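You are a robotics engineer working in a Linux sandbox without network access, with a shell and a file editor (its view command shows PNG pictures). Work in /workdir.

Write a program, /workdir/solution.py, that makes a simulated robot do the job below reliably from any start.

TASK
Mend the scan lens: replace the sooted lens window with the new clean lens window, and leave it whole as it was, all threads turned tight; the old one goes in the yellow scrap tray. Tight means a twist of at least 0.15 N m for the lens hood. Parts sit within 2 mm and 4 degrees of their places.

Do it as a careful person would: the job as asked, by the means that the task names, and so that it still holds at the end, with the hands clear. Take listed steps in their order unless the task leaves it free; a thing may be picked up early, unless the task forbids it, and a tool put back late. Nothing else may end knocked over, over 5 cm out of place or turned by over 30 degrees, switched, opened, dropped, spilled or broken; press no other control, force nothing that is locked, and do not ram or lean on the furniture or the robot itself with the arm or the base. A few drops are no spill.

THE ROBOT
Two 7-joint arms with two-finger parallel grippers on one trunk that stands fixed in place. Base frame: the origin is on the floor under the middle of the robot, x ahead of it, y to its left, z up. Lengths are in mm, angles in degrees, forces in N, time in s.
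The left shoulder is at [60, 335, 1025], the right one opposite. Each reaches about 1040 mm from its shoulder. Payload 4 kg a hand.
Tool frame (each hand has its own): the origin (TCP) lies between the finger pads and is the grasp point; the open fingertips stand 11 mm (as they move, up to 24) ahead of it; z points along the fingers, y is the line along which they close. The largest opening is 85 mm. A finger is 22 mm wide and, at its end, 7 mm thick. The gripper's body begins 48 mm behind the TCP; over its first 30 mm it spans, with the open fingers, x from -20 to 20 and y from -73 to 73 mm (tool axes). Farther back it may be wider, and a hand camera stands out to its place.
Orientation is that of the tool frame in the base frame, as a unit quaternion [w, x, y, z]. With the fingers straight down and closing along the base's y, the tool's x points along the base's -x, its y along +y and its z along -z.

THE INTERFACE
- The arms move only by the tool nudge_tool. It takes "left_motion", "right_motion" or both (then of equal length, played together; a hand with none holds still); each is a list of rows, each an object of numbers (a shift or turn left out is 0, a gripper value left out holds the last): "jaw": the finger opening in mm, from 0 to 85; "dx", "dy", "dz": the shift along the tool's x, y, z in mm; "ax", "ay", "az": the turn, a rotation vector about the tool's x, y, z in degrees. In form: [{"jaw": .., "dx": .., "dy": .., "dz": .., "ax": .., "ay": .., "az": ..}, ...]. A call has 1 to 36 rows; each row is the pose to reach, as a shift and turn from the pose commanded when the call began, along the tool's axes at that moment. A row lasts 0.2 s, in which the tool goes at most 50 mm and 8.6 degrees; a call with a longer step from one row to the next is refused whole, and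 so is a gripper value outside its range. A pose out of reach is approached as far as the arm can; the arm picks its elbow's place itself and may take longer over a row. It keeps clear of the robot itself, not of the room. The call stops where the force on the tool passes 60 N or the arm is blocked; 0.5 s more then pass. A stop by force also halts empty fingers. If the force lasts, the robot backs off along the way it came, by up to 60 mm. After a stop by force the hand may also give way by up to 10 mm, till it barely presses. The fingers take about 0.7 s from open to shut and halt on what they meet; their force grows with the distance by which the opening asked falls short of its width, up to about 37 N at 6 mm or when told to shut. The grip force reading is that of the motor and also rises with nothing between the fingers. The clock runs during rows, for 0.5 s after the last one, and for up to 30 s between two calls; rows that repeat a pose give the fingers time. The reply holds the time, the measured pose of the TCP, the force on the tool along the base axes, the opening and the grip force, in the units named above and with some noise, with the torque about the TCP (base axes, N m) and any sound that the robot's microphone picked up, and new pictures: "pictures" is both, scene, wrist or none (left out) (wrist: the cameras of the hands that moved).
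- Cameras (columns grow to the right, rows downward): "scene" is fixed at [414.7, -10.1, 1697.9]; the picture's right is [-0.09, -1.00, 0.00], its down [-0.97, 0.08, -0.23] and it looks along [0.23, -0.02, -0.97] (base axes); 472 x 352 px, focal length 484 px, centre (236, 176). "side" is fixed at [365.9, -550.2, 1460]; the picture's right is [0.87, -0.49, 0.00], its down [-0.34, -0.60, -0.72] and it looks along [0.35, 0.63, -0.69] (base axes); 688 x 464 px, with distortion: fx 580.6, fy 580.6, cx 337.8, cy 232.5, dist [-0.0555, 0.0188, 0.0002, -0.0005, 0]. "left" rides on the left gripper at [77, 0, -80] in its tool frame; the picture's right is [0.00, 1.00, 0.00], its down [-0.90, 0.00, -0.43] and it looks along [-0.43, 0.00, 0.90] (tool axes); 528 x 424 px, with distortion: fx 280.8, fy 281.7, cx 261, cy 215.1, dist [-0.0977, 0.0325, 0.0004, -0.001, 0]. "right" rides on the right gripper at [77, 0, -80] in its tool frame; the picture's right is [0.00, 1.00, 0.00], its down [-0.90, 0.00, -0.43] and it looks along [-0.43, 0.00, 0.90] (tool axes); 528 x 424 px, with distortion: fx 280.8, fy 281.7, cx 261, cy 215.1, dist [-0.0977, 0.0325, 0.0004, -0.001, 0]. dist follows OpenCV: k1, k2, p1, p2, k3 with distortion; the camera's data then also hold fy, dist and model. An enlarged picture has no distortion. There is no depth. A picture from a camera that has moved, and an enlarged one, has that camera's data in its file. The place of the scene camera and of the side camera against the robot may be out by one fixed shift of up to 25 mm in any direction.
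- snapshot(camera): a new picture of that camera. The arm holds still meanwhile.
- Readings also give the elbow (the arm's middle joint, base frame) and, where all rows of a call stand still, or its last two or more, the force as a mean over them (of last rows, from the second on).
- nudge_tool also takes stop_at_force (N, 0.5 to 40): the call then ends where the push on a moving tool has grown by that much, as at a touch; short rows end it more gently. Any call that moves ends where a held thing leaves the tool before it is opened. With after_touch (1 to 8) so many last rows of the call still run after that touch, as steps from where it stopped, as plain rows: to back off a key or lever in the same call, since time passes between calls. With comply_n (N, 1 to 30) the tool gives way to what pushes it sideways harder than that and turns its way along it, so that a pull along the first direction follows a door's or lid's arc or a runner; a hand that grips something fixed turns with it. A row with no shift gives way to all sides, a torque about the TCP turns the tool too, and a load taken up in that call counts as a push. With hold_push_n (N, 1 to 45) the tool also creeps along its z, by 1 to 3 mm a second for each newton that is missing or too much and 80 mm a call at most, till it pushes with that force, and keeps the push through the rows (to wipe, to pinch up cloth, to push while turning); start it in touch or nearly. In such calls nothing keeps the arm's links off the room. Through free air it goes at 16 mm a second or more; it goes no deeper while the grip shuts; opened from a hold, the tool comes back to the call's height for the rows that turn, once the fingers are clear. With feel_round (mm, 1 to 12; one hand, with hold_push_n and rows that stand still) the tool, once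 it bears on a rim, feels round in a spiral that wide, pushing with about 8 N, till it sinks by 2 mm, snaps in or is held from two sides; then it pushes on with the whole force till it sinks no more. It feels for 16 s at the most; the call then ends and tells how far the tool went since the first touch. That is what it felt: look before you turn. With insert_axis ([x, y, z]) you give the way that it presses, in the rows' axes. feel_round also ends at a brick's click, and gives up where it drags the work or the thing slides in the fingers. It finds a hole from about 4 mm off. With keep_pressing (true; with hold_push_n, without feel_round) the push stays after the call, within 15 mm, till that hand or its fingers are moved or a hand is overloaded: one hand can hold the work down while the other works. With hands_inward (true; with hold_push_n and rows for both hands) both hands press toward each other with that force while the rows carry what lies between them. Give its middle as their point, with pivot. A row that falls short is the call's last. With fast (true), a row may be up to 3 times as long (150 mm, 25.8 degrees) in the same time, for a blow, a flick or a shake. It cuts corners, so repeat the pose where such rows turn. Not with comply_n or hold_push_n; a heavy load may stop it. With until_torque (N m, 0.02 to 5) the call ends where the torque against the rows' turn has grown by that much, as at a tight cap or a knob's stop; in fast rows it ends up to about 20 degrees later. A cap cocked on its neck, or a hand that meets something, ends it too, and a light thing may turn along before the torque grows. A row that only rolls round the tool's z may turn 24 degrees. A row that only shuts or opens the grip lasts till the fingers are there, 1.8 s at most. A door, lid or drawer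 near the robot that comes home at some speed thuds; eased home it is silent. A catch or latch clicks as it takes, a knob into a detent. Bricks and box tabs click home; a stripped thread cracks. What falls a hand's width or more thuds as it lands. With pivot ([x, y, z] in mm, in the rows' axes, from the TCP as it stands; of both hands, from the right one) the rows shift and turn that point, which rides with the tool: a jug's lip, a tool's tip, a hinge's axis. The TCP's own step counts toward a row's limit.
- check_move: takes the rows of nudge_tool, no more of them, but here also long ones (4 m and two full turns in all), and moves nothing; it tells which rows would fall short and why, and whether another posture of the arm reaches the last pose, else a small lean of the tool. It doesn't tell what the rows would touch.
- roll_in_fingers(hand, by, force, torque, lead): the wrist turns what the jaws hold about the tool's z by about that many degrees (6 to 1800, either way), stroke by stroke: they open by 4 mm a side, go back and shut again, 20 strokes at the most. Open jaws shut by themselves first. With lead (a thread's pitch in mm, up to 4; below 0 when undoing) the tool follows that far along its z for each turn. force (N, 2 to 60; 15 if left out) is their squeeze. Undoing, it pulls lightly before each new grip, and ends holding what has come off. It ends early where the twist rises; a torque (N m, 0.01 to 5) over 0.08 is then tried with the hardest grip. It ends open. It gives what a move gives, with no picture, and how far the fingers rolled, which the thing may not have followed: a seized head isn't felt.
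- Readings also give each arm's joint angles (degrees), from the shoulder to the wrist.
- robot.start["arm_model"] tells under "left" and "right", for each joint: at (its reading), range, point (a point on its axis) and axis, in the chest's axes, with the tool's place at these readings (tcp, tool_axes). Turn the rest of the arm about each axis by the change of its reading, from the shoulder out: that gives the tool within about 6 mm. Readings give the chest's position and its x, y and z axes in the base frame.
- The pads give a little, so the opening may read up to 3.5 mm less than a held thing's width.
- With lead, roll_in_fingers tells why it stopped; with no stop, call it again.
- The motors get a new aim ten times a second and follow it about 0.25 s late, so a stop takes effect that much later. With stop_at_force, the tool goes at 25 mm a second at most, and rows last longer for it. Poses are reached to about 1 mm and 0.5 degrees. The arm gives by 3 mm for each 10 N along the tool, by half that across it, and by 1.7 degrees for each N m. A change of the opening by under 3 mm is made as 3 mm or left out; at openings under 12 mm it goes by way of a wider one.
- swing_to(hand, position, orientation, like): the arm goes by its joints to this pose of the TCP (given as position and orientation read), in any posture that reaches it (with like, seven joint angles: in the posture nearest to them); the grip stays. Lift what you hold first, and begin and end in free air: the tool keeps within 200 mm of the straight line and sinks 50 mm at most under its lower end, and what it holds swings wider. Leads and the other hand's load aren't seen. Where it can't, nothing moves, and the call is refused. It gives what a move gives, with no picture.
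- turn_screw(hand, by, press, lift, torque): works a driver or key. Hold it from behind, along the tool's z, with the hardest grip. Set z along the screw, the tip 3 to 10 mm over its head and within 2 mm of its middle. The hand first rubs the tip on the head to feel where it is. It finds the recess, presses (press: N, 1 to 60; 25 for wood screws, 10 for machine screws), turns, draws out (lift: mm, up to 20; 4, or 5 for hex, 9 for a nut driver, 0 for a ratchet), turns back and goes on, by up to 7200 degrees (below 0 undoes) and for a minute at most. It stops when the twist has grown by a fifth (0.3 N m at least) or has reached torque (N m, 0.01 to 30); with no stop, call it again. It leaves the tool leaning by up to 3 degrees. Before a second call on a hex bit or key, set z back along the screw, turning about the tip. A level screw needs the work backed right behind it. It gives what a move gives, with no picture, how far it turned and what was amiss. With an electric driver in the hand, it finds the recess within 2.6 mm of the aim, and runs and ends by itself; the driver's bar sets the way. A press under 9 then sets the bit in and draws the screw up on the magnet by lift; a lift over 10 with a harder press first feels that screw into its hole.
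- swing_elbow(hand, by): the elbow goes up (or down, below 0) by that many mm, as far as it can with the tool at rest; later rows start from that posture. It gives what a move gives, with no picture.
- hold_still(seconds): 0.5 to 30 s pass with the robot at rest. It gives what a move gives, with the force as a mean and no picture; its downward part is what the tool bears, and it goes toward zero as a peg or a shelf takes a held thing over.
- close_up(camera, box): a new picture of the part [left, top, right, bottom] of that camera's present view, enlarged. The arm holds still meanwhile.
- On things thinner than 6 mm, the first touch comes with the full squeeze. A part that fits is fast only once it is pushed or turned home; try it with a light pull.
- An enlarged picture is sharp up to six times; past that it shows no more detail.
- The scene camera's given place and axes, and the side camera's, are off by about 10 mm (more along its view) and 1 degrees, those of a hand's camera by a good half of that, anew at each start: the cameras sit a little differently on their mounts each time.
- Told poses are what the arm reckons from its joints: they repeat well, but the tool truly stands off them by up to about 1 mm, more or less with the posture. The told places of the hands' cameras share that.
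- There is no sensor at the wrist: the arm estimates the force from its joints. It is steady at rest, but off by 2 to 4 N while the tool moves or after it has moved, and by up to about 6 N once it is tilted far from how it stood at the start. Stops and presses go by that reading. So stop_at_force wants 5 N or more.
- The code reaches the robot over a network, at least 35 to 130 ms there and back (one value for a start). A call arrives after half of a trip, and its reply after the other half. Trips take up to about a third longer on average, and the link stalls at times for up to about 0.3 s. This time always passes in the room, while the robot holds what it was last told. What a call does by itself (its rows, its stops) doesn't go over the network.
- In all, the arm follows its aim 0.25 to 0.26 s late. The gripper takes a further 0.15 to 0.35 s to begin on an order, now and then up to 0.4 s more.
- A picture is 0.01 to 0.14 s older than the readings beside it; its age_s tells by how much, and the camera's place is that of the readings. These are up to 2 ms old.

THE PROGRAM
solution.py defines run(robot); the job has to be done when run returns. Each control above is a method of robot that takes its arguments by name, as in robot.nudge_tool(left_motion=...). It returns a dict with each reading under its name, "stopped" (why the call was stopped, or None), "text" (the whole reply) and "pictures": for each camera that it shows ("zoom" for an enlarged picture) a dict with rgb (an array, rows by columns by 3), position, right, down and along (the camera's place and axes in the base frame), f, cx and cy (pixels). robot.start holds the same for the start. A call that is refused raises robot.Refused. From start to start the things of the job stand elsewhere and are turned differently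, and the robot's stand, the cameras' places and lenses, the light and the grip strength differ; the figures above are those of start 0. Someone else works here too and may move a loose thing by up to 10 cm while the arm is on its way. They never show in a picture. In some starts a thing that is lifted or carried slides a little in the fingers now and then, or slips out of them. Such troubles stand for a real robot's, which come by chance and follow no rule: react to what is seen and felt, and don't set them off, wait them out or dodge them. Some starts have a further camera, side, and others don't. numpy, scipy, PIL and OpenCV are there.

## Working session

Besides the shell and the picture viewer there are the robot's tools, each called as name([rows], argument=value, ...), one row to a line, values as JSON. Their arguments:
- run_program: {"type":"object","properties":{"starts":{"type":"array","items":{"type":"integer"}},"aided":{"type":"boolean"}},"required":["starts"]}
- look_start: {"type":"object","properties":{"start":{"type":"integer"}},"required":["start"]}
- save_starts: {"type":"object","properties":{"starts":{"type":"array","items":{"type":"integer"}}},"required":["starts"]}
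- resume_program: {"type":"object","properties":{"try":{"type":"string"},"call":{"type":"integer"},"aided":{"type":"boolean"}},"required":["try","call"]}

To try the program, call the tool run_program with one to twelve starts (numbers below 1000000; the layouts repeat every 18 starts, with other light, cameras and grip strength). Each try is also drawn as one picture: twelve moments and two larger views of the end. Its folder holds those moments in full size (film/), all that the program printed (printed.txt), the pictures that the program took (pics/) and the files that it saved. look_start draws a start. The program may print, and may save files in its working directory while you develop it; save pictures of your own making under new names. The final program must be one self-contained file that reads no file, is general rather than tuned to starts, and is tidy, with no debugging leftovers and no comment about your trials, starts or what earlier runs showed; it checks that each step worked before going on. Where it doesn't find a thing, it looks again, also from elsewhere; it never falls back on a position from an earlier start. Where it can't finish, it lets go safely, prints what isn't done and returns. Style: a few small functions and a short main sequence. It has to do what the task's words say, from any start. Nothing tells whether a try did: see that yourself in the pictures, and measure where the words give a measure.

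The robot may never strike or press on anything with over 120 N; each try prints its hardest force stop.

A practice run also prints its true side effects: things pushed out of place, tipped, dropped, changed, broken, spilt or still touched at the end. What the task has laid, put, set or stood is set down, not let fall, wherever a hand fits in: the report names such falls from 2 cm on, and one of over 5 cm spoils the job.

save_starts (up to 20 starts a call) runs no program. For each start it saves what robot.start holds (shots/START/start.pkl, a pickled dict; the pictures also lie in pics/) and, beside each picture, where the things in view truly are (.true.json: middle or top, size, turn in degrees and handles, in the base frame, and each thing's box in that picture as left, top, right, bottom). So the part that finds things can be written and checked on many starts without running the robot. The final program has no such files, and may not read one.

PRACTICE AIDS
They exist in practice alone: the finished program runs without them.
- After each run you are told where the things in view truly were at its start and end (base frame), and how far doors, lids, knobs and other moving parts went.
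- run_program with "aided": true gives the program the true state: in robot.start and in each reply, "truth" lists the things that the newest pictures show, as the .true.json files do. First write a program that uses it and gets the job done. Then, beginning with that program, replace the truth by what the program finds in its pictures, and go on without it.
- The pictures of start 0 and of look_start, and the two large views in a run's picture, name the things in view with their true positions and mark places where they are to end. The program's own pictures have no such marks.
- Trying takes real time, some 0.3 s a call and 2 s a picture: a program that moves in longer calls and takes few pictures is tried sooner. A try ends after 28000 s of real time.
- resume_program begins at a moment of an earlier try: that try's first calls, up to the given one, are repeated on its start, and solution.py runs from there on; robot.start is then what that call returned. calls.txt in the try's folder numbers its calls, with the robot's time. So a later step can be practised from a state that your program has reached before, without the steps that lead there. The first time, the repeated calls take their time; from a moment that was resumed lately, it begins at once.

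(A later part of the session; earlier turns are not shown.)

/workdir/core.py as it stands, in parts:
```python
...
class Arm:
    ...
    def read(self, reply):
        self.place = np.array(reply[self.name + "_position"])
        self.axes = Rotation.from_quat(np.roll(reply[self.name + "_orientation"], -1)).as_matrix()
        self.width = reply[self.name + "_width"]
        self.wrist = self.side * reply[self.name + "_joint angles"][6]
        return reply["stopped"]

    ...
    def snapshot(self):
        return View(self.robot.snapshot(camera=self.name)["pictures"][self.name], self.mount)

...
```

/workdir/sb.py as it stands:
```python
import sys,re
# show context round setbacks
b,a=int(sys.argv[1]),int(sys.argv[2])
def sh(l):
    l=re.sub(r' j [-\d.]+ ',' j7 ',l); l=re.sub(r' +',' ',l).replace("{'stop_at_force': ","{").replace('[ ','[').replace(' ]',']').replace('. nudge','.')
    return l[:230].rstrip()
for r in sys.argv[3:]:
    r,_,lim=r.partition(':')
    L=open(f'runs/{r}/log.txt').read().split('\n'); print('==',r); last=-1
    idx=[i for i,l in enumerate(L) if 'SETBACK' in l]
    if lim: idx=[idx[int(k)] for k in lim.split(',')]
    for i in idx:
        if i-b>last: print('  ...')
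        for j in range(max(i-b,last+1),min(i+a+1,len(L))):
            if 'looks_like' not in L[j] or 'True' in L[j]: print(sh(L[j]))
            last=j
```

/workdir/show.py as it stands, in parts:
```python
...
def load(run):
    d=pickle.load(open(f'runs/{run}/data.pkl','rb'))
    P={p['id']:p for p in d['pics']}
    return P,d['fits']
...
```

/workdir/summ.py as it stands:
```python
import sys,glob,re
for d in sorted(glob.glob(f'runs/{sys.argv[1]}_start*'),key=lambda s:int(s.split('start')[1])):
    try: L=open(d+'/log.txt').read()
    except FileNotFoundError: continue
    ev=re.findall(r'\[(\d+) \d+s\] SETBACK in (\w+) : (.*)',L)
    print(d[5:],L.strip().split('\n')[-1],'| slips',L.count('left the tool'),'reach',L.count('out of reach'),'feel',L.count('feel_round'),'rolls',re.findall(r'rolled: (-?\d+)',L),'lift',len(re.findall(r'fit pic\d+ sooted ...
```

```bash
cd /workdir && diff core_026.py core.py; grep -n -A3 hold_push runs/035_start85/log.txt | cut -c1-420 | head -40
```

```text
28c28,29
< TIGHT = 0.3             # twice the twist asked for, since the arm only estimates it
---
> TIGHT = 0.55            # well over the twist asked for, since the arm only estimates it
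> PRESS = 20              # holds the lens on the bench against that twist
35a37
> MID_WRIST = 120         # swivel of the hand that leaves the wrist room to turn either way
367,368c369,370
<     def roll(self, sense, torque):
<         """Screw on (sense 1) or off (-1) for a while, then unwind. Tells how far, and the stop."""
---
>     def spin(self, angle):
>         """Spin the loose hood along its thread by that angle, or until it stops. Tells how far."""
370,372c372,391
<         reply = self.robot.roll_in_fingers(hand=self.name, by=1800 * sense, force=25,
<                                            torque=torque, lead=THREAD_PITCH * sense)
<         stopped = self.read(reply) or ""
---
>         sense, turned, stopped = angle / abs(angle), 0, None
>         while not stopped and turned < abs(angle) - 30:
>             reply = self.robot.roll_in_fingers(hand=self.name, by=angle - sense * turned, force=25,
>                                                torque=0.3, lead=sense * THREAD_PITCH)
>             stopped = self.read(reply)
>             turned += max(abs(reply["fingers rolled"]), 60)
>             self.forget_aim()
>             self.jaws(2 * HOOD.radius + 14)
>             place = axis + min(self.place[2], self.bench + HOOD.seat + HOOD.grip) * UP
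>             for wound in np.linspace(self.wrist - wrist, 0, 3):
>                 self.go(place, axes @ turn(wound * UP))
>         return turned
> 
>     def wrench(self, angle):
>         """Turn the hood slowly while pressing the lens down. True if the twist rose to TIGHT."""
>         place, axes = self.aim, self.aim_axes
>         self.shut_on(HOOD)
>         stopped = self.follow([place] * 36, axes @ turn(angle * UP),
>                               hold_push_n=PRESS, until_torque=TIGHT)
>         tight = "torque" in (stopped or "") and self.place[2] > place[2] - 6
375,380c394,395
<         place = axis + min(self.place[2], self.bench + HOOD.seat + HOOD.grip) * UP
<         for angle in np.linspace(self.wrist - wrist, 0, 3):
<             self.go(place, axes @ turn(angle * UP))
<         if "nothing" in stopped:
<             raise Setback("the fingers lost the lens hood")
<         return reply["fingers rolled"], stopped
---
>         self.go(place, axes)
>         return tight
651,657c666,669
<     """Undo the hood until a light pull lifts it."""
<     torque = TIGHT
<     for _ in range(7):
<         _, stopped = arm.roll(-1, torque)
<         if not stopped:
<             torque = TIGHT / 2
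<             continue
---
>     """Break the hood loose and undo it until a light pull lifts it."""
>     arm.wrench(-90)
>     for angle in (THREAD_TURN, 180, 360, 360, 360, 360):
>         arm.spin(-angle)
664d675
<         torque = min(1.3 * torque, 1.5 * TIGHT)
691,692c702,704
<     grasp(cell, arm, part)
<     if part == HOOD and on_lens(cell, part):
---
>     screwed = part == HOOD and on_lens(cell, part)
>     grasp(cell, arm, part, MID_WRIST if screwed else None)
>     if screwed:
826,832c838,842
<     grasp(cell, arm, part)
<     turned, stopped = 0, ""
<     while not stopped and turned < 3 * THREAD_TURN:
<         rolled, stopped = arm.roll(1, TIGHT)
<         turned += max(rolled, 90)
<     if "torque" not in stopped or turned < 0.7 * THREAD_TURN:
<         raise Setback(f"the {part.name} did not get tight at the end of its thread")
---
>     grasp(cell, arm, part, MID_WRIST)
>     if arm.spin(THREAD_TURN) < 0.7 * THREAD_TURN:
>         raise Setback(f"the {part.name} does not run freely on its thread")
>     if not any(arm.wrench(90) for _ in range(6)):
>         raise Setback(f"the {part.name} did not get tight")
120:[71 106s]     . nudge r {'hold_push_n': 20, 'until_torque': 0.55} [614.3, -51.6, 819.0] z [ 0.2 -0.2] w 54.0 F [-11.1, -4.8, 20.4] j 62.1 126.2
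121-[72 107s]     . nudge r  [614.3, -51.7, 819.0] z [ 0.2 -0.2] w 68.0 F [-1.6, -0.6, -0.1] j 62.2 126.2
122-[73 110s]     . nudge r  [616.2, -51.6, 806.3] z [-0.4  0.1] w 68.0 F [-1.9, 0.6, 1.4] j 62.0 46.2
123-[73 110s] SETBACK in unscrew : the right arm fell short
--
166:[108 152s]     . nudge r {'hold_push_n': 20, 'until_torque': 0.55} [614.3, -51.7, 819.2] z [-0.  -0.3] w 54.0 F [-11.9, -5.5, 19.6] j 61.5 126.1
167-[109 154s]     . nudge r  [614.4, -51.8, 819.2] z [-0.1 -0.3] w 68.0 F [-0.8, -1.2, 0.3] j 61.6 126.1
168-[110 157s]     . nudge r  [616.9, -51.1, 807.6] z [0.2 0.2] w 68.0 F [-0.5, 0.0, -0.1] j 62.5 45.6
169-[110 157s] SETBACK in unscrew : the right arm fell short
--
212:[145 200s]     . nudge r {'hold_push_n': 20, 'until_torque': 0.55} [614.2, -51.6, 819.3] z [ 0.2 -0.1] w 54.0 F [-11.8, -4.6, 21.7] j 62.0 125.6
213-[146 202s]     . nudge r  [614.4, -51.8, 818.2] z [ 0.1 -0.1] w 68.0 F [-1.6, 0.7, 0.5] j 62.0 125.7
214-[147 205s]     . nudge r  [616.4, -51.0, 806.3] z [-0.4  0.1] w 68.0 F [-1.4, 1.0, 0.4] j 61.7 44.6
215-[147 205s] SETBACK in unscrew : the right arm fell short
--
261:[188 249s]     . nudge r {'hold_push_n': 20, 'until_torque': 0.55} [614.6, -51.4, 819.3] z [ 0.3 -0.1] w 54.0 F [-8.4, -3.9, 18.5] j 61.9 125.5
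262-[189 251s]     . nudge r  [614.6, -51.5, 819.4] z [ 0.3 -0.1] w 68.0 F [-1.3, 0.4, -1.1] j 62.1 125.5
263-[190 254s]     . nudge r  [615.6, -51.4, 807.3] z [-0.2  0. ] w 68.0 F [-1.2, 0.5, 0.4] j 62.3 45.4
264-[190 254s] SETBACK in unscrew : the right arm fell short
--
310:[229 299s]     . nudge r {'hold_push_n': 20, 'until_torque': 0.55} [614.3, -51.5, 820.2] z [ 0.1 -0.2] w 54.0 F [-10.5, -3.2, 20.8] j 61.7 126.0
311-[230 301s]     . nudge r  [614.4, -51.5, 820.3] z [ 0.1 -0.2] w 68.0 F [-1.0, 1.6, 0.4] j 61.8 126.1
312-[231 304s]     . nudge r  [615.8, -51.5, 806.3] z [-0.2  0.1] w 68.0 F [-1.4, -0.1, 1.0] j 62.2 45.4
313-[231 304s] SETBACK in unscrew : the right arm fell short
--
359:[270 348s]     . nudge r {'hold_push_n': 20, 'until_torque': 0.55} [614.3, -51.4, 820.3] z [ 0.1 -0.1] w 54.0 F [-9.3, -4.0, 18.2] j 61.8 125.9
360-[271 350s]     . nudge r  [614.4, -51.5, 820.3] z [ 0.1 -0.1] w 68.0 F [-0.4, 0.4, 0.3] j 61.9 126.0
361-[272 353s]     . nudge r  [616.9, -50.8, 808.6] z [-0.1  0.1] w 68.0 F [-1.3, 0.8, -0.1] j 62.0 45.4
362-[272 353s] SETBACK in unscrew : the right arm fell short
--
410:[315 401s]     . nudge r {'hold_push_n': 20, 'until_torque': 0.55} [614.8, -51.5, 820.6] z [ 0.2 -0. ] w 54.0 F [-10.8, -4.7, 21.1] j 61.9 126.0
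411-[316 403s]     . nudge r  [614.9, -51.6, 820.7] z [ 0.2 -0.1] w 68.0 F [-0.8, 0.1, 1.1] j 62.0 126.0
412-[317 406s]     . nudge r  [616.1, -51.4, 808.3] z [-0.3  0. ] w 68.0 F [-2.1, 0.4, 0.0] j 61.9 45.7
413-[317 406s] SETBACK in unscrew : the right arm fell short
--
458:[356 449s]     . nudge r {'hold_push_n': 20, 'until_torque': 0.55} [614.1, -51.4, 821.0] z [ 0.3 -0.2] w 53.6 F [-10.3, -3.8, 20.6] j 61.9 125.6
459-[357 450s]     . nudge r  [614.1, -51.5, 821.0] z [ 0.2 -0.2] w 68.0 F [-0.8, 1.0, 0.5] j 62.0 125.9
460-[358 453s]     . nudge r  [617.1, -51.4, 808.1] z [-0.3  0.2] w 68.0 F [-2.3, 1.3, 0.0] j 61.8 44.8
461-[358 453s] SETBACK in unscrew : the right arm fell short
```

```bash
cd /workdir && python3 summ.py 035 | cut -c1-400; python3 sb.py 30 0 035_start94:2 | cut -c1-260; grep -h "commanded pose" -r runs/035_start94/*.txt | head -3 | cut -c1-500
```

```text
035_start85 [361 458s] END real 651 | slips 0 reach 0 feel 0 rolls [] lift 0 ['73:unscrew:right arm fell short', '110:unscrew:right arm fell short', '147:unscrew:right arm fell short', '190:unscrew:right arm fell short', '231:unscrew:right arm fell short', '272:unscrew:right arm fell short', '317:unscrew:right arm fell short', '358:unscrew:right arm fell short']
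035_start88 [401 542s] END real 782 | slips 0 reach 0 feel 0 rolls [] lift 0 ['69:unscrew:left arm fell short', '118:unscrew:left arm fell short', '165:unscrew:left arm fell short', '210:unscrew:left arm fell short', '259:unscrew:left arm fell short', '306:unscrew:left arm fell short', '353:unscrew:left arm fell short', '398:unscrew:left arm fell short']
035_start94 [1011 2434s] END real 2443 | slips 6 reach 0 feel 0 rolls ['-770', '-310', '840', '240', '-780', '-300', '-180', '840', '240', '-780', '-300', '-180', '840', '240', '-780', '-300', '-180', '840', '240', '-780', '-300', '-180', '-1', '-1', '840', '240', '-780', '-300', '-180', '840', '240'] lift 0 ['137:carry:ped in row 4 (right hand): the held thing left the tool', '139:free_hands:righ
035_start95 [359 482s] END real 698 | slips 0 reach 0 feel 0 rolls [] lift 0 ['69:unscrew:right arm fell short', '112:unscrew:right arm fell short', '151:unscrew:right arm fell short', '192:unscrew:right arm fell short', '231:unscrew:right arm fell short', '270:unscrew:right arm fell short', '313:unscrew:right arm fell short', '356:unscrew:right arm fell short']
035_start96 [371 486s] END real 750 | slips 0 reach 0 feel 0 rolls [] lift 0 ['75:unscrew:left arm fell short', '116:unscrew:left arm fell short', '159:unscrew:left arm fell short', '200:unscrew:left arm fell short', '241:unscrew:left arm fell short', '282:unscrew:left arm fell short', '325:unscrew:left arm fell short', '368:unscrew:left arm fell short']
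035_start97 [441 530s] END real 814 | slips 0 reach 0 feel 0 rolls [] lift 0 ['77:unscrew:left arm fell short', '130:unscrew:left arm fell short', '181:unscrew:left arm fell short', '232:unscrew:left arm fell short', '285:unscrew:left arm fell short', '334:unscrew:left arm fell short', '385:unscrew:left arm fell short', '438:unscrew:left arm fell short']
035_start98 [385 473s] END real 733 | slips 0 reach 0 feel 0 rolls [] lift 0 ['73:unscrew:right arm fell short', '118:unscrew:right arm fell short', '161:unscrew:right arm fell short', '210:unscrew:right arm fell short', '253:unscrew:right arm fell short', '300:unscrew:right arm fell short', '339:unscrew:right arm fell short', '382:unscrew:right arm fell short']
035_start99 [413 498s] END real 764 | slips 0 reach 0 feel 0 rolls [] lift 0 ['69:unscrew:left arm fell short', '120:unscrew:left arm fell short', '167:unscrew:left arm fell short', '216:unscrew:left arm fell short', '265:unscrew:left arm fell short', '314:unscrew:left arm fell short', '361:unscrew:left arm fell short', '410:unscrew:left arm fell short']
== 035_start94
  ...
[247 525s] . l [655.0, 84.7, 822.1] z [-0.2 -0.2] w 67.3 F [1.4, -0.1, 0.4] j7 54.2
[248 546s] . roll_ l {'by': 240.0, 'force': 25, 'torque': 0.3, 'lead': 1.0} [655.9, 85.8, 821.9] z [0. 0.3] w 68.4 F [2.6, 1.1, -1.8] j7 108.2 fingers rolled: 240.0 strokes: 3
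[249 546s] . l [655.9, 85.8, 821.9] z [0. 0.3] w 68.4 F [2.5, 1.0, -1.8] j7 108.2
[250 547s] . l [655.2, 85.0, 821.6] z [-0.4 -0.3] w 68.4 F [1.2, -0.4, -0.7] j7 104.5
[251 548s] . l [654.7, 84.7, 821.8] z [-0.3 -0.2] w 68.4 F [0.1, 0.5, 0.0] j7 79.1
[252 550s] . l [654.5, 84.2, 822.2] z [-0.2 -0.4] w 68.4 F [1.1, 0.7, -0.5] j7 53.9
[253 551s] . l [655.8, 84.6, 822.4] z [-0.1 -0.4] w 53.6 F [4.0, 0.5, 0.0] j7 54.1
[254 553s] . l {'hold_push_n': 20, 'until_torque': 0.55} [655.7, 83.5, 811.7] z [-0. -0.3] w 53.9 F [1.1, -1.9, 0.3] j7 66.6 stopped in row 7 (left hand): the torque grew by the amount asked
[255 555s] . l [655.8, 83.9, 811.3] z [-0.1 -0.2] w 68.4 F [1.1, -1.0, -1.2] j7 66.3
[256 556s] . l [655.7, 84.3, 822.2] z [-0.1 0.1] w 68.4 F [0.7, -1.1, -2.9] j7 53.8
[257 557s] . l [656.2, 84.8, 821.9] z [-0. 0.2] w 53.6 F [2.2, -1.0, 0.3] j7 53.7
[258 559s] . l {'hold_push_n': 20, 'until_torque': 0.55} [655.8, 83.4, 809.8] z [0. 0.] w 55.7 F [1.2, 1.4, 3.0] j7 66.7 stopped in row 7 (left hand): the torque grew by the amount asked
[259 561s] . l [655.7, 83.5, 809.8] z [0. 0.] w 68.4 F [2.8, -2.3, 0.5] j7 66.1
[260 562s] . l [655.1, 84.6, 822.5] z [0.3 0.] w 68.4 F [0.6, -1.6, 0.6] j7 53.2
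[261 563s] . l [656.1, 84.2, 822.0] z [0.3 0.] w 53.9 F [3.4, -0.9, -0.8] j7 53.3
[262 566s] . l {'hold_push_n': 20, 'until_torque': 0.55} [655.4, 82.4, 809.9] z [0. 0.] w 55.7 F [3.0, 0.3, 0.8] j7 67.5 stopped in row 8 (left hand): the torque grew by the amount asked
[263 567s] . l [655.9, 83.0, 808.9] z [0. 0.] w 68.4 F [1.2, -1.2, -0.8] j7 67.5
[264 568s] . l [656.1, 83.9, 822.4] z [0.1 -0.1] w 68.4 F [2.5, -0.9, -0.4] j7 53.2
[265 569s] . l [656.3, 84.3, 822.0] z [0.2 0.] w 53.9 F [3.2, 0.1, -0.6] j7 53.2
[266 572s] . l {'hold_push_n': 20, 'until_torque': 0.55} [656.0, 83.5, 811.9] z [0.1 -0.2] w 53.9 F [3.5, -2.9, -1.9] j7 60.5 stopped in row 4 (left hand): the torque grew by the amount asked
[267 573s] . l [655.9, 83.5, 811.8] z [0.1 -0.2] w 67.9 F [2.5, -1.6, -1.3] j7 60.0
[268 574s] . l [655.5, 83.9, 821.9] z [0.4 -0.1] w 67.9 F [2.2, 0.0, 0.0] j7 52.9
[269 575s] . l [656.2, 84.3, 822.4] z [0.6 -0.] w 53.9 F [3.9, -1.2, 1.2] j7 52.9
[270 577s] . l {'hold_push_n': 20, 'until_torque': 0.55} [655.5, 82.7, 810.5] z [0.2 -0.3] w 55.1 F [3.0, -1.1, -1.0] j7 65.5 stopped in row 7 (left hand): the torque grew by the amount asked
[271 578s] . l [655.5, 82.7, 810.6] z [0.3 -0.2] w 67.9 F [0.8, -0.1, -1.0] j7 65.4
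[272 579s] . l [655.7, 83.7, 822.8] z [0.7 -0.1] w 67.9 F [2.2, -0.2, -2.2] j7 52.8
[273 581s] . l [656.1, 84.1, 823.2] z [0.3 -0.1] w 53.9 F [4.3, -1.2, -1.9] j7 53.2
[274 583s] . l {'hold_push_n': 20, 'until_torque': 0.55} [655.6, 81.9, 809.9] z [0.2 -0.] w 55.7 F [4.6, -0.4, -0.2] j7 65.5 stopped in row 7 (left hand): the torque grew by the amount asked
[275 584s] . l [655.5, 82.0, 809.8] z [0.3 -0.] w 67.9 F [2.4, 0.1, -0.6] j7 65.5
[276 585s] . l [655.9, 83.6, 821.4] z [0.7 -0.3] w 67.9 F [1.9, -1.7, 0.2] j7 52.9
[276 585s] SETBACK in screw_on : the lens hood did not get tight
```

```bash
cd /workdir && cat > yaw.py <<'E'
import sys,pickle
for r in sys.argv[1:]:
    d=pickle.load(open(f'runs/{r}/data.pkl','rb')); print('==',r); last=None; L=None
    for p in d['pics']:
        t={x['name']:x for x in p['truth'] or []}
        L=t.get('scan lens',L)
        if 'lens hood' in t and L:
            h=t['lens hood']
            if h['centre'][2]<800 or h['centre'][2]>811: continue
            k=(h['centre'][2],round(h['yaw']),round(L['yaw']))
            if k!=last: print(p['id'],'/'.join(p['stack'][-3:]),'z',k[0],'hood',k[1],'lens',k[2],'diff',(k[1]-k[2]+180)%360-180)
            last=k
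E
python3 yaw.py 035_start94 035_start85 022_start94 | head -70; grep -n -m3 -A3 hold_push runs/035_start94/log.txt | cut -c1-250; for s in 88 95 96 97 98 99; do grep -m1 -B1 -A2 hold_push runs/035_start$s/log.txt | cut -c1-220; done
```

```text
== 035_start94
7 survey/find_lens z 806.0 hood -43 lens -43 diff 0
233 screw_on/put_on/check_seat z 809.0 hood -100 lens -43 diff -57
282 find_lens_again z 806.0 hood -135 lens -43 diff -92
353 screw_on/put_on/check_seat z 809.0 hood -21 lens -44 diff 23
402 find_lens_again z 806.0 hood -55 lens -44 diff -11
475 screw_on/put_on/check_seat z 809.0 hood 64 lens -44 diff 108
524 find_lens_again z 806.0 hood 28 lens -44 diff 72
599 screw_on/put_on/check_seat z 809.0 hood 145 lens -45 diff -170
648 find_lens_again z 806.0 hood 114 lens -44 diff 158
720 find_lens_again z 809.0 hood -57 lens -42 diff -15
777 find_lens_again z 809.0 hood -55 lens -39 diff -16
843 screw_on/put_on/check_seat z 809.0 hood -123 lens -37 diff -86
892 find_lens_again z 806.0 hood -160 lens -37 diff -123
965 screw_on/put_on/check_seat z 809.0 hood -47 lens -37 diff -10
== 035_start85
7 survey/find_lens z 806.0 hood -136 lens -136 diff 0
79 find_lens_again z 806.0 hood -46 lens -136 diff 90
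116 find_lens_again z 806.0 hood 45 lens -136 diff -179
153 find_lens_again z 806.0 hood 135 lens -136 diff -89
196 find_lens_again z 807.0 hood -135 lens -136 diff 1
237 find_lens_again z 807.0 hood -45 lens -136 diff 91
278 find_lens_again z 807.0 hood 46 lens -136 diff -178
323 find_lens_again z 807.0 hood 136 lens -136 diff -88
== 022_start94
7 survey/find_lens z 806.0 hood -43 lens -43 diff 0
206 screw_on/put_on/check_seat z 809.0 hood 21 lens -43 diff 64
229 screw_on/check_seat z 805.0 hood -33 lens -43 diff 10
97:[67 111s]     . nudge l {'hold_push_n': 20, 'until_torque': 0.55} [656.1, 84.3, 809.6] z [ 0.2 -0.1] w 55.7 F [1.5, -1.1, -0.1] j 55.3 27.7 stopped in row 9 (left hand): the torque grew by the amount asked
98-[68 112s]     . nudge l  [657.1, 84.4, 809.3] z [ 0.  -0.2] w 68.4 F [2.2, -0.5, -0.4] j 55.1 27.8
99-[69 114s]     . nudge l  [655.9, 84.8, 819.8] z [ 0.2 -0.3] w 68.4 F [2.4, -0.7, -0.9] j 55.0 45.4
100-[70 176s]     . roll_ l {'by': -1080.0, 'force': 25, 'torque': 0.3, 'lead': -1.0} [655.5, 85.6, 821.8] z [ 0.4 -0.1] w 67.3 F [0.6, 0.6, 0.6] j 57.0 -155.7 fingers rolled: -770.0 strokes: 5
--
364:[254 553s]     . nudge l {'hold_push_n': 20, 'until_torque': 0.55} [655.7, 83.5, 811.7] z [-0.  -0.3] w 53.9 F [1.1, -1.9, 0.3] j 55.3 66.6 stopped in row 7 (left hand): the torque grew by the amount asked
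365-[255 555s]     . nudge l  [655.8, 83.9, 811.3] z [-0.1 -0.2] w 68.4 F [1.1, -1.0, -1.2] j 55.3 66.3
366-[256 556s]     . nudge l  [655.7, 84.3, 822.2] z [-0.1  0.1] w 68.4 F [0.7, -1.1, -2.9] j 54.6 53.8
367-[257 557s]     . nudge l  [656.2, 84.8, 821.9] z [-0.   0.2] w 53.6 F [2.2, -1.0, 0.3] j 54.8 53.7
368:[258 559s]     . nudge l {'hold_push_n': 20, 'until_torque': 0.55} [655.8, 83.4, 809.8] z [0. 0.] w 55.7 F [1.2, 1.4, 3.0] j 55.3 66.7 stopped in row 7 (left hand): the torque grew by the amount asked
369-[259 561s]     . nudge l  [655.7, 83.5, 809.8] z [0. 0.] w 68.4 F [2.8, -2.3, 0.5] j 55.4 66.1
370-[260 562s]     . nudge l  [655.1, 84.6, 822.5] z [0.3 0. ] w 68.4 F [0.6, -1.6, 0.6] j 55.6 53.2
371-[261 563s]     . nudge l  [656.1, 84.2, 822.0] z [0.3 0. ] w 53.9 F [3.4, -0.9, -0.8] j 55.2 53.3
[66 113s]     . nudge l  [738.0, 113.0, 818.6] z [ 0.  -0.2] w 54.1 F [-4.0, 1.1, 2.1] j 23.0 49.0
[67 121s]     . nudge l {'hold_push_n': 20, 'until_torque': 0.55} [738.9, 113.7, 817.7] z [ 0.5 -0.1] w 54.1 F [-8.6, 2.6, 19.0] j 24.1 -39.9
[68 123s]     . nudge l  [738.9, 113.8, 817.6] z [ 0.5 -0.1] w 68.0 F [-0.8, 0.4, 1.0] j 24.4 -40.0
[69 126s]     . nudge l  [737.5, 113.4, 803.5] z [-0.4  0.2] w 68.0 F [-1.3, 1.0, 1.5] j 22.8 49.6
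[66 96s]     . nudge r  [615.3, -13.0, 818.2] z [ 0.1 -0.1] w 53.7 F [1.1, 0.5, -1.1] j 56.4 44.4
[67 104s]     . nudge r {'hold_push_n': 20, 'until_torque': 0.55} [616.1, -11.6, 816.5] z [ 0.5 -0.1] w 53.7 F [-4.1, -3.6, 19.9] j 56.1 127.4
[68 105s]     . nudge r  [616.0, -11.6, 816.4] z [ 0.5 -0.1] w 68.0 F [-1.2, -0.9, -0.3] j 56.2 127.4
[69 108s]     . nudge r  [613.7, -13.7, 802.6] z [-0.4  0.2] w 68.0 F [0.8, 0.5, -1.6] j 57.2 45.7
[72 103s]     . nudge l  [616.6, 44.7, 820.4] z [-0.2 -0.2] w 53.5 F [-1.3, 0.1, -0.8] j 60.5 44.4
[73 110s]     . nudge l {'hold_push_n': 20, 'until_torque': 0.55} [619.0, 44.5, 814.2] z [ 0.5 -0.1] w 53.9 F [-8.2, 3.8, 20.8] j 61.5 -34.9
[74 113s]     . nudge l  [619.0, 44.5, 814.4] z [ 0.5 -0.1] w 67.9 F [0.0, -0.3, -0.2] j 61.6 -34.9
[75 116s]     . nudge l  [616.5, 44.5, 806.4] z [-0.2  0.1] w 67.9 F [-0.3, 0.2, -0.6] j 60.9 44.7
[74 101s]     . nudge l  [642.6, 40.6, 819.6] z [-0.1  0.1] w 54.0 F [0.5, 0.4, 5.0] j 52.2 45.2
[75 109s]     . nudge l {'hold_push_n': 20, 'until_torque': 0.55} [644.3, 42.1, 817.4] z [0.5 0. ] w 54.0 F [-3.3, 3.8, 20.7] j 53.2 -36.0
[76 111s]     . nudge l  [644.3, 42.1, 817.4] z [0.5 0. ] w 67.6 F [0.9, -0.6, 1.7] j 53.3 -36.0
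[77 115s]     . nudge l  [639.5, 38.5, 805.2] z [-0.3 -0.2] w 67.6 F [-0.5, -0.3, 0.8] j 53.5 45.5
[70 97s]     . nudge r  [634.0, -58.6, 820.0] z [ 0.2 -0. ] w 53.6 F [-1.2, -1.0, -0.4] j 57.8 45.3
[71 105s]     . nudge r {'hold_push_n': 20, 'until_torque': 0.55} [634.9, -58.2, 818.0] z [ 0.3 -0. ] w 53.6 F [-7.2, -3.9, 19.4] j 57.4 128.0
[72 106s]     . nudge r  [634.9, -58.3, 817.9] z [ 0.2 -0. ] w 68.0 F [-0.4, -0.7, -1.6] j 57.6 128.0
[73 109s]     . nudge r  [634.1, -59.2, 804.1] z [-0.5  0.2] w 68.0 F [1.2, -0.1, -1.4] j 57.8 46.7
[66 94s]     . nudge l  [648.7, 33.1, 820.2] z [-0.2 -0.1] w 53.9 F [-1.8, 0.3, 3.8] j 48.5 40.8
[67 102s]     . nudge l {'hold_push_n': 20, 'until_torque': 0.55} [650.3, 33.2, 816.6] z [0.5 0.1] w 53.6 F [-5.4, 3.0, 19.9] j 49.7 -43.0
[68 104s]     . nudge l  [650.4, 33.2, 816.6] z [0.5 0.1] w 67.9 F [0.7, -1.1, 1.3] j 49.8 -43.0
[69 108s]     . nudge l  [648.2, 32.2, 805.5] z [-0.3 -0.2] w 67.6 F [-0.5, -1.3, 0.7] j 49.4 41.1
```

```bash
cd /workdir && for r in 027_start101 028_start105 029_start105 030_start85 031_start94 032_start85 033_start85 034_start85; do echo == $r; cut -c1-200 runs/$r/printed.txt | head -24; done
```

```text
== 027_start101
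start [588.1, -2.2, 773.5] w 57.5 F [-2.2, 0.2, 8.3] Tz 0.11 j4,7 63.5 28.6 None
[('sooted lens window', [617.0, 4.0, 747.0], 0), ('yellow scrap tray', [670.0, 98.0, 753.0], 0)]
{'jaw': 22} [589.2, -3.1, 778.4] w 22.1 F [-0.1, 0.9, 13.9] Tz -0.17 j4,7 63.6 28.7 None
[([603.0, 3.0, 747.0], 0)]
{'jaw': 36} [589.3, -3.2, 778.6] w 36.4 F [-1.0, 1.6, 0.2] Tz -0.11 j4,7 63.7 28.6 None
[([603.0, 3.0, 747.0], 0)]
{'dz': -90} [586.1, -1.6, 857.3] w 36.4 F [-2.6, 0.8, -0.7] Tz -0.07 j4,7 59.2 32.0 None
[([603.0, 3.0, 747.0], 0)]
== 028_start105
down [633.2, -82.9, 820.9] w 71.9 F [0.0, 1.7, -0.2] Tz 0.18 j4,7 61.0 113.1 None
shut [633.3, -82.6, 821.1] w 54.1 F [0.0, 1.6, 0.2] Tz 0.14 j4,7 61.0 113.1 None
tighten 3 [633.3, -82.7, 821.1] w 54.1 F [1.0, 1.0, -0.1] Tz 0.35 j4,7 61.0 110.8 None
tighten 3 [633.3, -82.8, 821.0] w 54.1 F [0.5, -0.1, -1.6] Tz 0.44 j4,7 60.9 108.0 None
tighten 3 [633.2, -83.0, 821.0] w 54.1 F [1.6, 2.1, 0.1] Tz 0.33 j4,7 61.0 105.6 None
tighten 3 [633.0, -82.9, 821.0] w 54.1 F [-1.8, -0.8, 0.8] Tz 0.41 j4,7 60.9 102.8 None
== 029_start105
37 [('lens', -121.0), ('hood', 81.0)]
49 [('lens', -124.0), ('hood', 73.0)]
61 [('lens', -127.0), ('hood', 68.0)]
73 [('lens', -129.0), ('hood', 63.0)]
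85 [('lens', -134.0), ('hood', 57.0)]
97 [('lens', -141.0), ('hood', 47.0)]
-1 -3:0.03 -7:-0.07 -11:0.11 -14:0.09 -18:0.11 -21:0.14 -25:0.11 -29:0.12 -32:-0.01 -36:0.14 -40:0.02 -44:0.08 -47:0.05 -51:-0.01 -55:0.10 -58:0.12 -62:0.05 -62:-0.02 -62:0.00 -62:0.02 -62:0.09 -62:0.
1 -58:0.14 -54:0.23 -50:0.17 -46:0.16 -42:0.01 -38:0.14 -34:0.17 -30:0.16 -26:0.13 -22:0.15 -19:0.12 -15:0.16 -11:0.32 -6:0.32 -3:0.34 2:0.47 6:0.52 9:0.48 13:0.37 17:0.54 21:0.35 25:0.45 29:0.58 33:0
== 030_start85
open 0.00 sd 0.00 hood-lens 55 lens -128
shut 0.05 sd 0.06 hood-lens 55 lens -128
-1 first -0.24 -0.01 sd 0.06 hood-lens 60 lens -128
-1 first -0.17 -0.00 sd 0.04 hood-lens 64 lens -127
-1 first -0.11 0.02 sd 0.05 hood-lens 69 lens -127
-1 first -0.17 0.04 sd 0.06 hood-lens 74 lens -127
-1 first -0.15 0.01 sd 0.05 hood-lens 78 lens -126
-1 first -0.05 -0.08 sd 0.05 hood-lens 84 lens -128
-1 first -0.18 -0.04 sd 0.08 hood-lens 88 lens -127
+1 first 0.11 -0.01 sd 0.01 hood-lens 84 lens -128
+1 first 0.03 -0.03 sd 0.07 hood-lens 79 lens -128
+1 first 0.05 0.02 sd 0.09 hood-lens 74 lens -128
+1 first 0.06 0.01 sd 0.07 hood-lens 70 lens -129
+1 first 0.14 -0.13 sd 0.08 hood-lens 66 lens -130
+1 first -0.18 -0.10 sd 0.06 hood-lens 62 lens -131
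+1 first 0.04 -0.25 sd 0.04 hood-lens 58 lens -132
+1 first 0.15 -0.02 sd 0.04 hood-lens 54 lens -133
+1 first 0.03 -0.04 sd 0.06 hood-lens 52 lens -136
+1 first 0.18 0.03 sd 0.08 hood-lens 50 lens -139
+1 first 0.29 0.05 sd 0.04 hood-lens 48 lens -142
+1 first 0.08 -0.04 sd 0.08 hood-lens 46 lens -145
+1 first 0.09 -0.03 sd 0.06 hood-lens 44 lens -148
open -0.08 sd 0.00 hood-lens 44 lens -148
== 031_start94
open 0.23 sd 0.00 hood-lens 10 lens -43
shut 0.24 sd 0.10 hood-lens 10 lens -43
-1 first 0.13 0.26 sd 0.09 hood-lens 15 lens -43
-1 first 0.02 0.19 sd 0.09 hood-lens 20 lens -43
-1 first 0.03 0.18 sd 0.05 hood-lens 25 lens -43
-1 first 0.04 0.14 sd 0.07 hood-lens 30 lens -43
-1 first -0.09 0.05 sd 0.05 hood-lens 35 lens -43
-1 first -0.02 0.08 sd 0.05 hood-lens 40 lens -43
-1 first 0.06 0.10 sd 0.06 hood-lens 44 lens -43
+1 first 0.15 0.10 sd 0.04 hood-lens 40 lens -43
+1 first 0.26 0.08 sd 0.06 hood-lens 35 lens -43
+1 first 0.20 0.08 sd 0.08 hood-lens 30 lens -43
+1 first 0.18 0.08 sd 0.08 hood-lens 25 lens -43
+1 first 0.20 0.06 sd 0.07 hood-lens 21 lens -44
+1 first 0.16 0.05 sd 0.05 hood-lens 16 lens -44
+1 first 0.27 0.13 sd 0.06 hood-lens 11 lens -44
+1 first 0.10 0.07 sd 0.12 hood-lens 6 lens -44
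+1 first 0.35 0.09 sd 0.03 hood-lens 2 lens -44
+1 first 0.28 0.13 sd 0.05 hood-lens -2 lens -45
+1 first 0.22 -0.02 sd 0.04 hood-lens -6 lens -46
+1 first 0.27 0.08 sd 0.08 hood-lens -7 lens -47
+1 first 0.29 0.06 sd 0.06 hood-lens -8 lens -47
open -0.02 sd 0.00 hood-lens -8 lens -47
== 032_start85
begin (55.0, 805.0, -128.0)
[(59.0, 805.0), (63.0, 805.0), (66.0, 805.0), (70.0, 806.0)]
0.1 (98.0, 806.0, -126.0) -0.1 -0.14 stopped in row 2 (right hand): the torque grew by the amount []
0.15 (63.0, 805.0, -126.0) 1.6 -0.06 stopped in row 18 (right hand): the torque grew by the amoun []
0.2 (75.0, 806.0, -124.0) 0.2 -0.04 stopped in row 11 (right hand): the torque grew by the amoun []
0.25 (79.0, 806.0, -122.0) 1.8 -0.11 stopped in row 10 (right hand): the torque grew by the amoun []
0.3 (49.0, 805.0, -120.0) 0.3 0.01 stopped in row 23 (right hand): the torque grew by the amoun []
0.4 (49.0, 805.0, -115.0) 0.6 -0.04 stopped in row 23 (right hand): the torque grew by the amoun []
0.5 (44.0, 805.0, -107.0) 0.2 -0.04 stopped in row 24 (right hand): the torque grew by the amoun []
== 033_start85
begin (55.0, 805.0, -128.0)
0.45 (30.0, 805.0, -128.0) ["right joints allow a turn about the tool's z of: [300.0, -100.0]"]
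0.45 (29.0, 805.0, -128.0) ["right joints allow a turn about the tool's z of: [300.0, -100.0]", 'stopped in row 8 (right hand): the torque grew by the amount asked; th']
0.45 (29.0, 805.0, -128.0) ["right joints allow a turn about the tool's z of: [300.0, -100.0]", 'stopped in row 8 (right hand): the torque grew by the amount asked; th']
0.6 (28.0, 805.0, -127.0) ["right joints allow a turn about the tool's z of: [300.0, -100.0]", 'stopped in row 8 (right hand): the torque grew by the amount asked; th']
0.7 (28.0, 805.0, -127.0) ["right joints allow a turn about the tool's z of: [290.0, -110.0]", 'stopped in row 11 (right hand): the torque grew by the amount asked; t']
0.8 (28.0, 805.0, -126.0) ["right joints allow a turn about the tool's z of: [290.0, -110.0]", 'stopped in row 9 (right hand): the torque grew by the amount asked; th']
0.9 (28.0, 805.0, -126.0) ["right joints allow a turn about the tool's z of: [290.0, -110.0]", 'stopped in row 8 (right hand): the torque grew by the amount asked; th']
1.0 (28.0, 805.0, -126.0) ["right joints allow a turn about the tool's z of: [290.0, -110.0]", 'stopped in row 8 (right hand): the torque grew by the amount asked; th']
1.2 (27.0, 805.0, -135.0) ["right joints allow a turn about the tool's z of: [260.0, -140.0]"]
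== 034_start85
begin (0.0, 806.0, -136.0)
(-2.0, 806.0, -136.0)
(-4.0, 806.0, -136.0)
(-6.0, 806.0, -136.0)
(-7.0, 806.0, -136.0)
(-9.0, 806.0, -136.0)
(-11.0, 806.0, -136.0)
```

```bash
cd /workdir && cp core.py core_035.py && tail -12 runs/022_start94/log.txt | cut -c1-200; cat > solution.py <<'E'
import numpy as np
from scipy.spatial.transform import Rotation
def run(robot):
    s=robot.start
    h=min(('left','right'),key=lambda a:s[a+'_position'][2])
    last=[s]
    def mv(rows,**k):
        r=robot.nudge_tool(**{h+'_motion':rows},**k); last[0]=r; return r
    def st():
        r=robot.snapshot(camera=h); t={x['name']:x for x in r['truth']}
        return round((t['lens hood']['yaw']-t['scan lens']['yaw']+180)%360-180), t['scan lens']['yaw'], t['scan lens']['centre']
    def show(tag,r): print(tag,r[h+'_position'],'w',r[h+'_width'],'grip',r[h+'_finger_force'],'F',r[h+'_contact_force'],'Tz',r[h+'_torque'][2],'j7',r[h+'_joint angles'][6],(r['stopped'] or '')[:200])
    def to(z):
        for _ in range(3):
            d=last[0][h+'_position'][2]-z
            if abs(d)<1 and _: break
            mv([{'dz':d*i/4} for i in range(1,5)])
    print('begin',st())
    mv([{'jaw':70}]); to(820)
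    for press in (6,10,14):
        show('shut',mv([{'jaw':40}]))
        show(f'press {press}',mv([{}]*5+[{'az':1.5*i} for i in range(1,25)],hold_push_n=press,until_torque=0.45)); print(st())
        show('open',mv([{'jaw':70}]))
        show('up',mv([{'dz':-10}])); to(820)
        mv([{'jaw':40}])
        show('undo',mv([{}]*5+[{'az':-1.5*i} for i in range(1,20)],hold_push_n=press)); print(st())
        mv([{'jaw':70}]); mv([{'dz':-10}]); to(820)
    mv([{'dz':-40}])
E
```

```text
[224 514s]     . nudge l  [655.4, 85.7, 820.9] z [ 0.1 -0.1] w 67.3 F [1.9, -0.2, 0.2] j 55.0 94.9
[225 515s]     . nudge l  [655.5, 85.7, 820.5] z [ 0.1 -0.2] w 67.3 F [1.5, 1.2, -1.9] j 55.0 117.6
[226 516s]     . nudge l  [655.0, 85.6, 820.9] z [ 0.  -0.1] w 67.3 F [0.9, 1.3, -1.3] j 55.1 117.4
[227 517s]     . nudge l  [655.2, 85.1, 856.4] z [ 0.1 -0.2] w 67.3 F [2.2, 0.3, -2.1] j 52.8 118.1
[227 517s] check_seat  left lens hood 53
[229 518s]    best_fit pic229 scan lens  3 -> ([654.9   85.43 739.76] [0. 0. 0.] 0.92) err [-0.1   0.43 -0.24]
[231 520s]    locate pic231 lens hood [654.48  85.47 796.31] 18 -> ([654.6   85.4  792.86] [-0.13  1.07  0.  ] 0.93) err [-0.4   0.4   0.86]
[231 520s] withdraw  (<class '<run_path>.Setback'> <class '__main__.Refused'>)
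[231 520s] free_hands 
[232 521s]     . nudge l  [655.0, 85.2, 856.1] z [ 0.  -0.1] w 81.2 F [2.3, 0.3, -2.1] j 52.8 118.1
[233 524s]     . nudge l  [429.1, 379.6, 1059.9] z [0.1 0.1] w 81.2 F [1.4, -0.3, -1.4] j 93.2 148.5
[233 524s] END real 732
```

resume_program(try="022_start94", call=231, aided=true)

```text
start 94: the program ran to its end; ended at 589 s after 40 calls; force stops 0; side effects: none; picture: runs/036_start94/film.png
truly, at the start (base frame, mm): scan lens middle [655.0, 85.0, 770.0], turned -43.0 degrees; clean lens window middle [731.0, -96.0, 753.0], turned -126.0 degrees; window collar middle [655.0, 85.0, 808.0], turned -43.0 degrees; lens hood middle [655.0, 85.0, 806.0], turned -43.0 degrees; sooted lens window middle [655.0, 85.0, 803.0], turned -43.0 degrees; lens scrap top [722.0, 308.0, 744.0], turned -65.0 degrees; yellow scrap tray middle [722.0, 308.0, 753.0], turned -65.0 degrees; lens parts board middle [689.0, -173.0, 743.0], turned -86.0 degrees; grey spacer middle [888.0, 234.0, 748.0], turned -90.0 degrees
truly, at the end (base frame, mm): scan lens middle [655.0, 85.0, 770.0], turned -43.0 degrees; clean lens window middle [655.0, 85.0, 803.0], turned -158.0 degrees; window collar middle [655.0, 85.0, 808.0], turned -45.0 degrees; lens hood middle [655.0, 85.0, 806.0], turned -11.0 degrees; sooted lens window middle [718.0, 306.0, 751.0], turned -22.0 degrees; lens scrap top [723.0, 308.0, 744.0], turned -65.0 degrees; yellow scrap tray middle [723.0, 308.0, 753.0], turned -65.0 degrees; lens parts board middle [689.0, -173.0, 743.0], turned -86.0 degrees; grey spacer middle [888.0, 234.0, 748.0], turned -90.0 degrees; metal card middle [919.0, 191.0, 743.0], turned -90.0 degrees; scan lens leaflet middle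 [919.0, -90.0, 873.0], turned -90.0 degrees; grey spacer middle [947.0, 234.0, 748.0], turned -90.0 degrees
begin (10, -43.0, [655.0, 85.0, 770.0])
shut [654.7, 85.5, 820.0] w 53.9 grip 20.6 F [-0.3, -0.1, 1.4] Tz 0.14 j7 117.3 
press 6 [654.7, 85.5, 819.9] w 53.9 grip 20.9 F [1.2, -0.4, -0.5] Tz 0.07 j7 119.5 stopped in row 8 (left hand): the torque grew by the amount asked; the commanded pose is now the measured one
(8, -43.0, [655.0, 85.0, 770.0])
open [654.7, 85.5, 820.0] w 69.9 grip 0.1 F [0.7, -0.8, -1.9] Tz 0.21 j7 119.4 
up [655.3, 85.4, 829.8] w 69.9 grip 0.0 F [1.8, -0.2, -2.0] Tz -0.03 j7 119.6 
undo [655.0, 84.9, 819.4] w 53.9 grip 20.5 F [0.1, 0.6, 6.2] Tz 0.13 j7 93.7 
(36, -43.0, [655.0, 85.0, 770.0])
shut [655.1, 85.1, 819.7] w 53.6 grip 20.9 F [-1.0, 0.5, 1.1] Tz 0.14 j7 93.4 
press 10 [655.1, 85.5, 818.8] w 53.9 grip 21.3 F [-4.1, -0.1, 11.9] Tz 0.31 j7 125.5 
(2, -43.0, [655.0, 85.0, 770.0])
open [655.1, 85.5, 818.9] w 69.9 grip 0.0 F [-0.3, -2.8, 0.4] Tz 0.12 j7 125.6 
up [655.1, 85.5, 820.8] w 69.9 grip 0.1 F [1.6, -0.2, -0.3] Tz -0.03 j7 126.2 
undo [655.9, 85.6, 819.3] w 53.6 grip 20.5 F [-0.6, 1.8, 11.0] Tz 0.06 j7 100.3 
(27, -43.0, [655.0, 85.0, 770.0])
shut [655.2, 85.1, 819.8] w 53.6 grip 20.6 F [0.6, -1.0, -0.1] Tz 0.05 j7 100.4 
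press 14 [655.7, 85.6, 815.2] w 53.9 grip 21.1 F [1.2, -1.3, 2.7] Tz 0.07 j7 117.0 stopped in row 19 (left hand): the torque grew by the amount asked; the commanded pose is now the measured one
(12, -43.0, [655.0, 85.0, 770.0])
open [655.7, 85.6, 815.2] w 69.9 grip 0.1 F [1.6, -1.8, 1.4] Tz 0.2 j7 116.9 
up [655.2, 85.8, 824.8] w 69.9 grip 0.0 F [2.3, 0.2, 2.0] Tz -0.07 j7 117.1 
undo [656.3, 86.5, 812.1] w 53.9 grip 20.8 F [-0.7, 2.6, 11.6] Tz 0.16 j7 91.4 
(32, -43.0, [655.0, 85.0, 770.0])
```

```bash
cd /workdir && cat > tight.py <<'E'
import sys,pickle,glob,re
for d in sorted(sum([glob.glob(f'runs/{a}_start*') for a in sys.argv[1:]],[])):
    try: L=open(d+'/log.txt').read(); D=pickle.load(open(d+'/data.pkl','rb'))
    except Exception: continue
    if 'screw_on' not in L: continue
    tail=L[L.rindex('] screw_on'):]
    rolls=[float(x) for x in re.findall(r'rolled: (-?[\d.]+)',tail) if float(x)>=0]
    lens=None; seq=[]
    for p in D['pics']:
        t={x['name']:x for x in p.get('truth') or []}
        lens=t.get('scan lens',lens)
        if 'lens hood' in t and lens: seq.append((p.get('stack',[]),t['lens hood']['yaw'],lens['yaw']))
    s=''
    a=[x for x in seq if x[0][-3:]==['screw_on','put_on','check_seat']]; b=[x for x in seq if x[0][-2:]==['screw_on','check_seat']]
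    if a and b: s=f"true +{((a[-1][1]-a[-1][2])-(b[-1][1]-b[-1][2]))%360:.0f} lens before {a[-1][2]-seq[0][2]:.0f} in screwing {b[-1][2]-a[-1][2]:.0f}"
    print(d[5:],f'{sum(rolls)-1080:+.0f}',s,end=' | ' if not s else '\n')
E
python3 tight.py 017 018 019 020 021 022 023 024 025 026
```

```text
017_start18 +42 true +61 lens before 0 in screwing 0
017_start19 +59 true +62 lens before 2 in screwing -1
017_start22 +36 true +58 lens before 4 in screwing -1
017_start24 +36 true +61 lens before 6 in screwing -3
017_start27 +41 true +58 lens before 0 in screwing -2
017_start29 +47 true +62 lens before -1 in screwing 0
017_start30 +42 true +61 lens before 0 in screwing 0
017_start46 +41 true +61 lens before 0 in screwing 0
021_start20 +36 true +55 lens before 0 in screwing -2
021_start28 +41 true +62 lens before 2 in screwing -1
021_start32 +47 true +65 lens before 0 in screwing 0
021_start34 -1080  | 021_start67 +47 true +63 lens before 2 in screwing -1
021_start69 +47 true +60 lens before 4 in screwing -1
021_start71 +56 true +55 lens before 4 in screwing -6
021_start72 +42 true +56 lens before 1 in screwing -2
021_start73 +59 true +68 lens before 2 in screwing -1
021_start76 +36 true +54 lens before 5 in screwing -2
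021_start77 +47 true +68 lens before 8 in screwing -11
021_start80 +56 true +53 lens before 7 in screwing -5
022_start34 +21 true +55 lens before 0 in screwing -1
022_start73 +35 true +59 lens before 2 in screwing 0
022_start85 +22 true +54 lens before 10 in screwing -2
022_start86 +47 true +64 lens before 0 in screwing 0
022_start87 +47 true +57 lens before 1 in screwing 0
022_start88 +61 true +64 lens before 0 in screwing -5
022_start89 +47 true +61 lens before 3 in screwing -2
022_start90 +42 true +58 lens before 0 in screwing -1
022_start91 +36 true +57 lens before 6 in screwing -1
022_start92 +36 true +57 lens before 2 in screwing 0
022_start93 +47 true +67 lens before 7 in screwing -8
022_start94 +36 true +54 lens before 0 in screwing 0
024_start1 +22 true +56 lens before -4 in screwing -1
024_start12 +28 true +59 lens before 8 in screwing -5
024_start4 +22 true +58 lens before -6 in screwing -1
025_start16 +22 true +56 lens before -6 in screwing -1
025_start22 +22 true +59 lens before -3 in screwing 0
025_start28 +22 true +56 lens before -1 in screwing -1
025_start34 +22 true +56 lens before -5 in screwing -1
```

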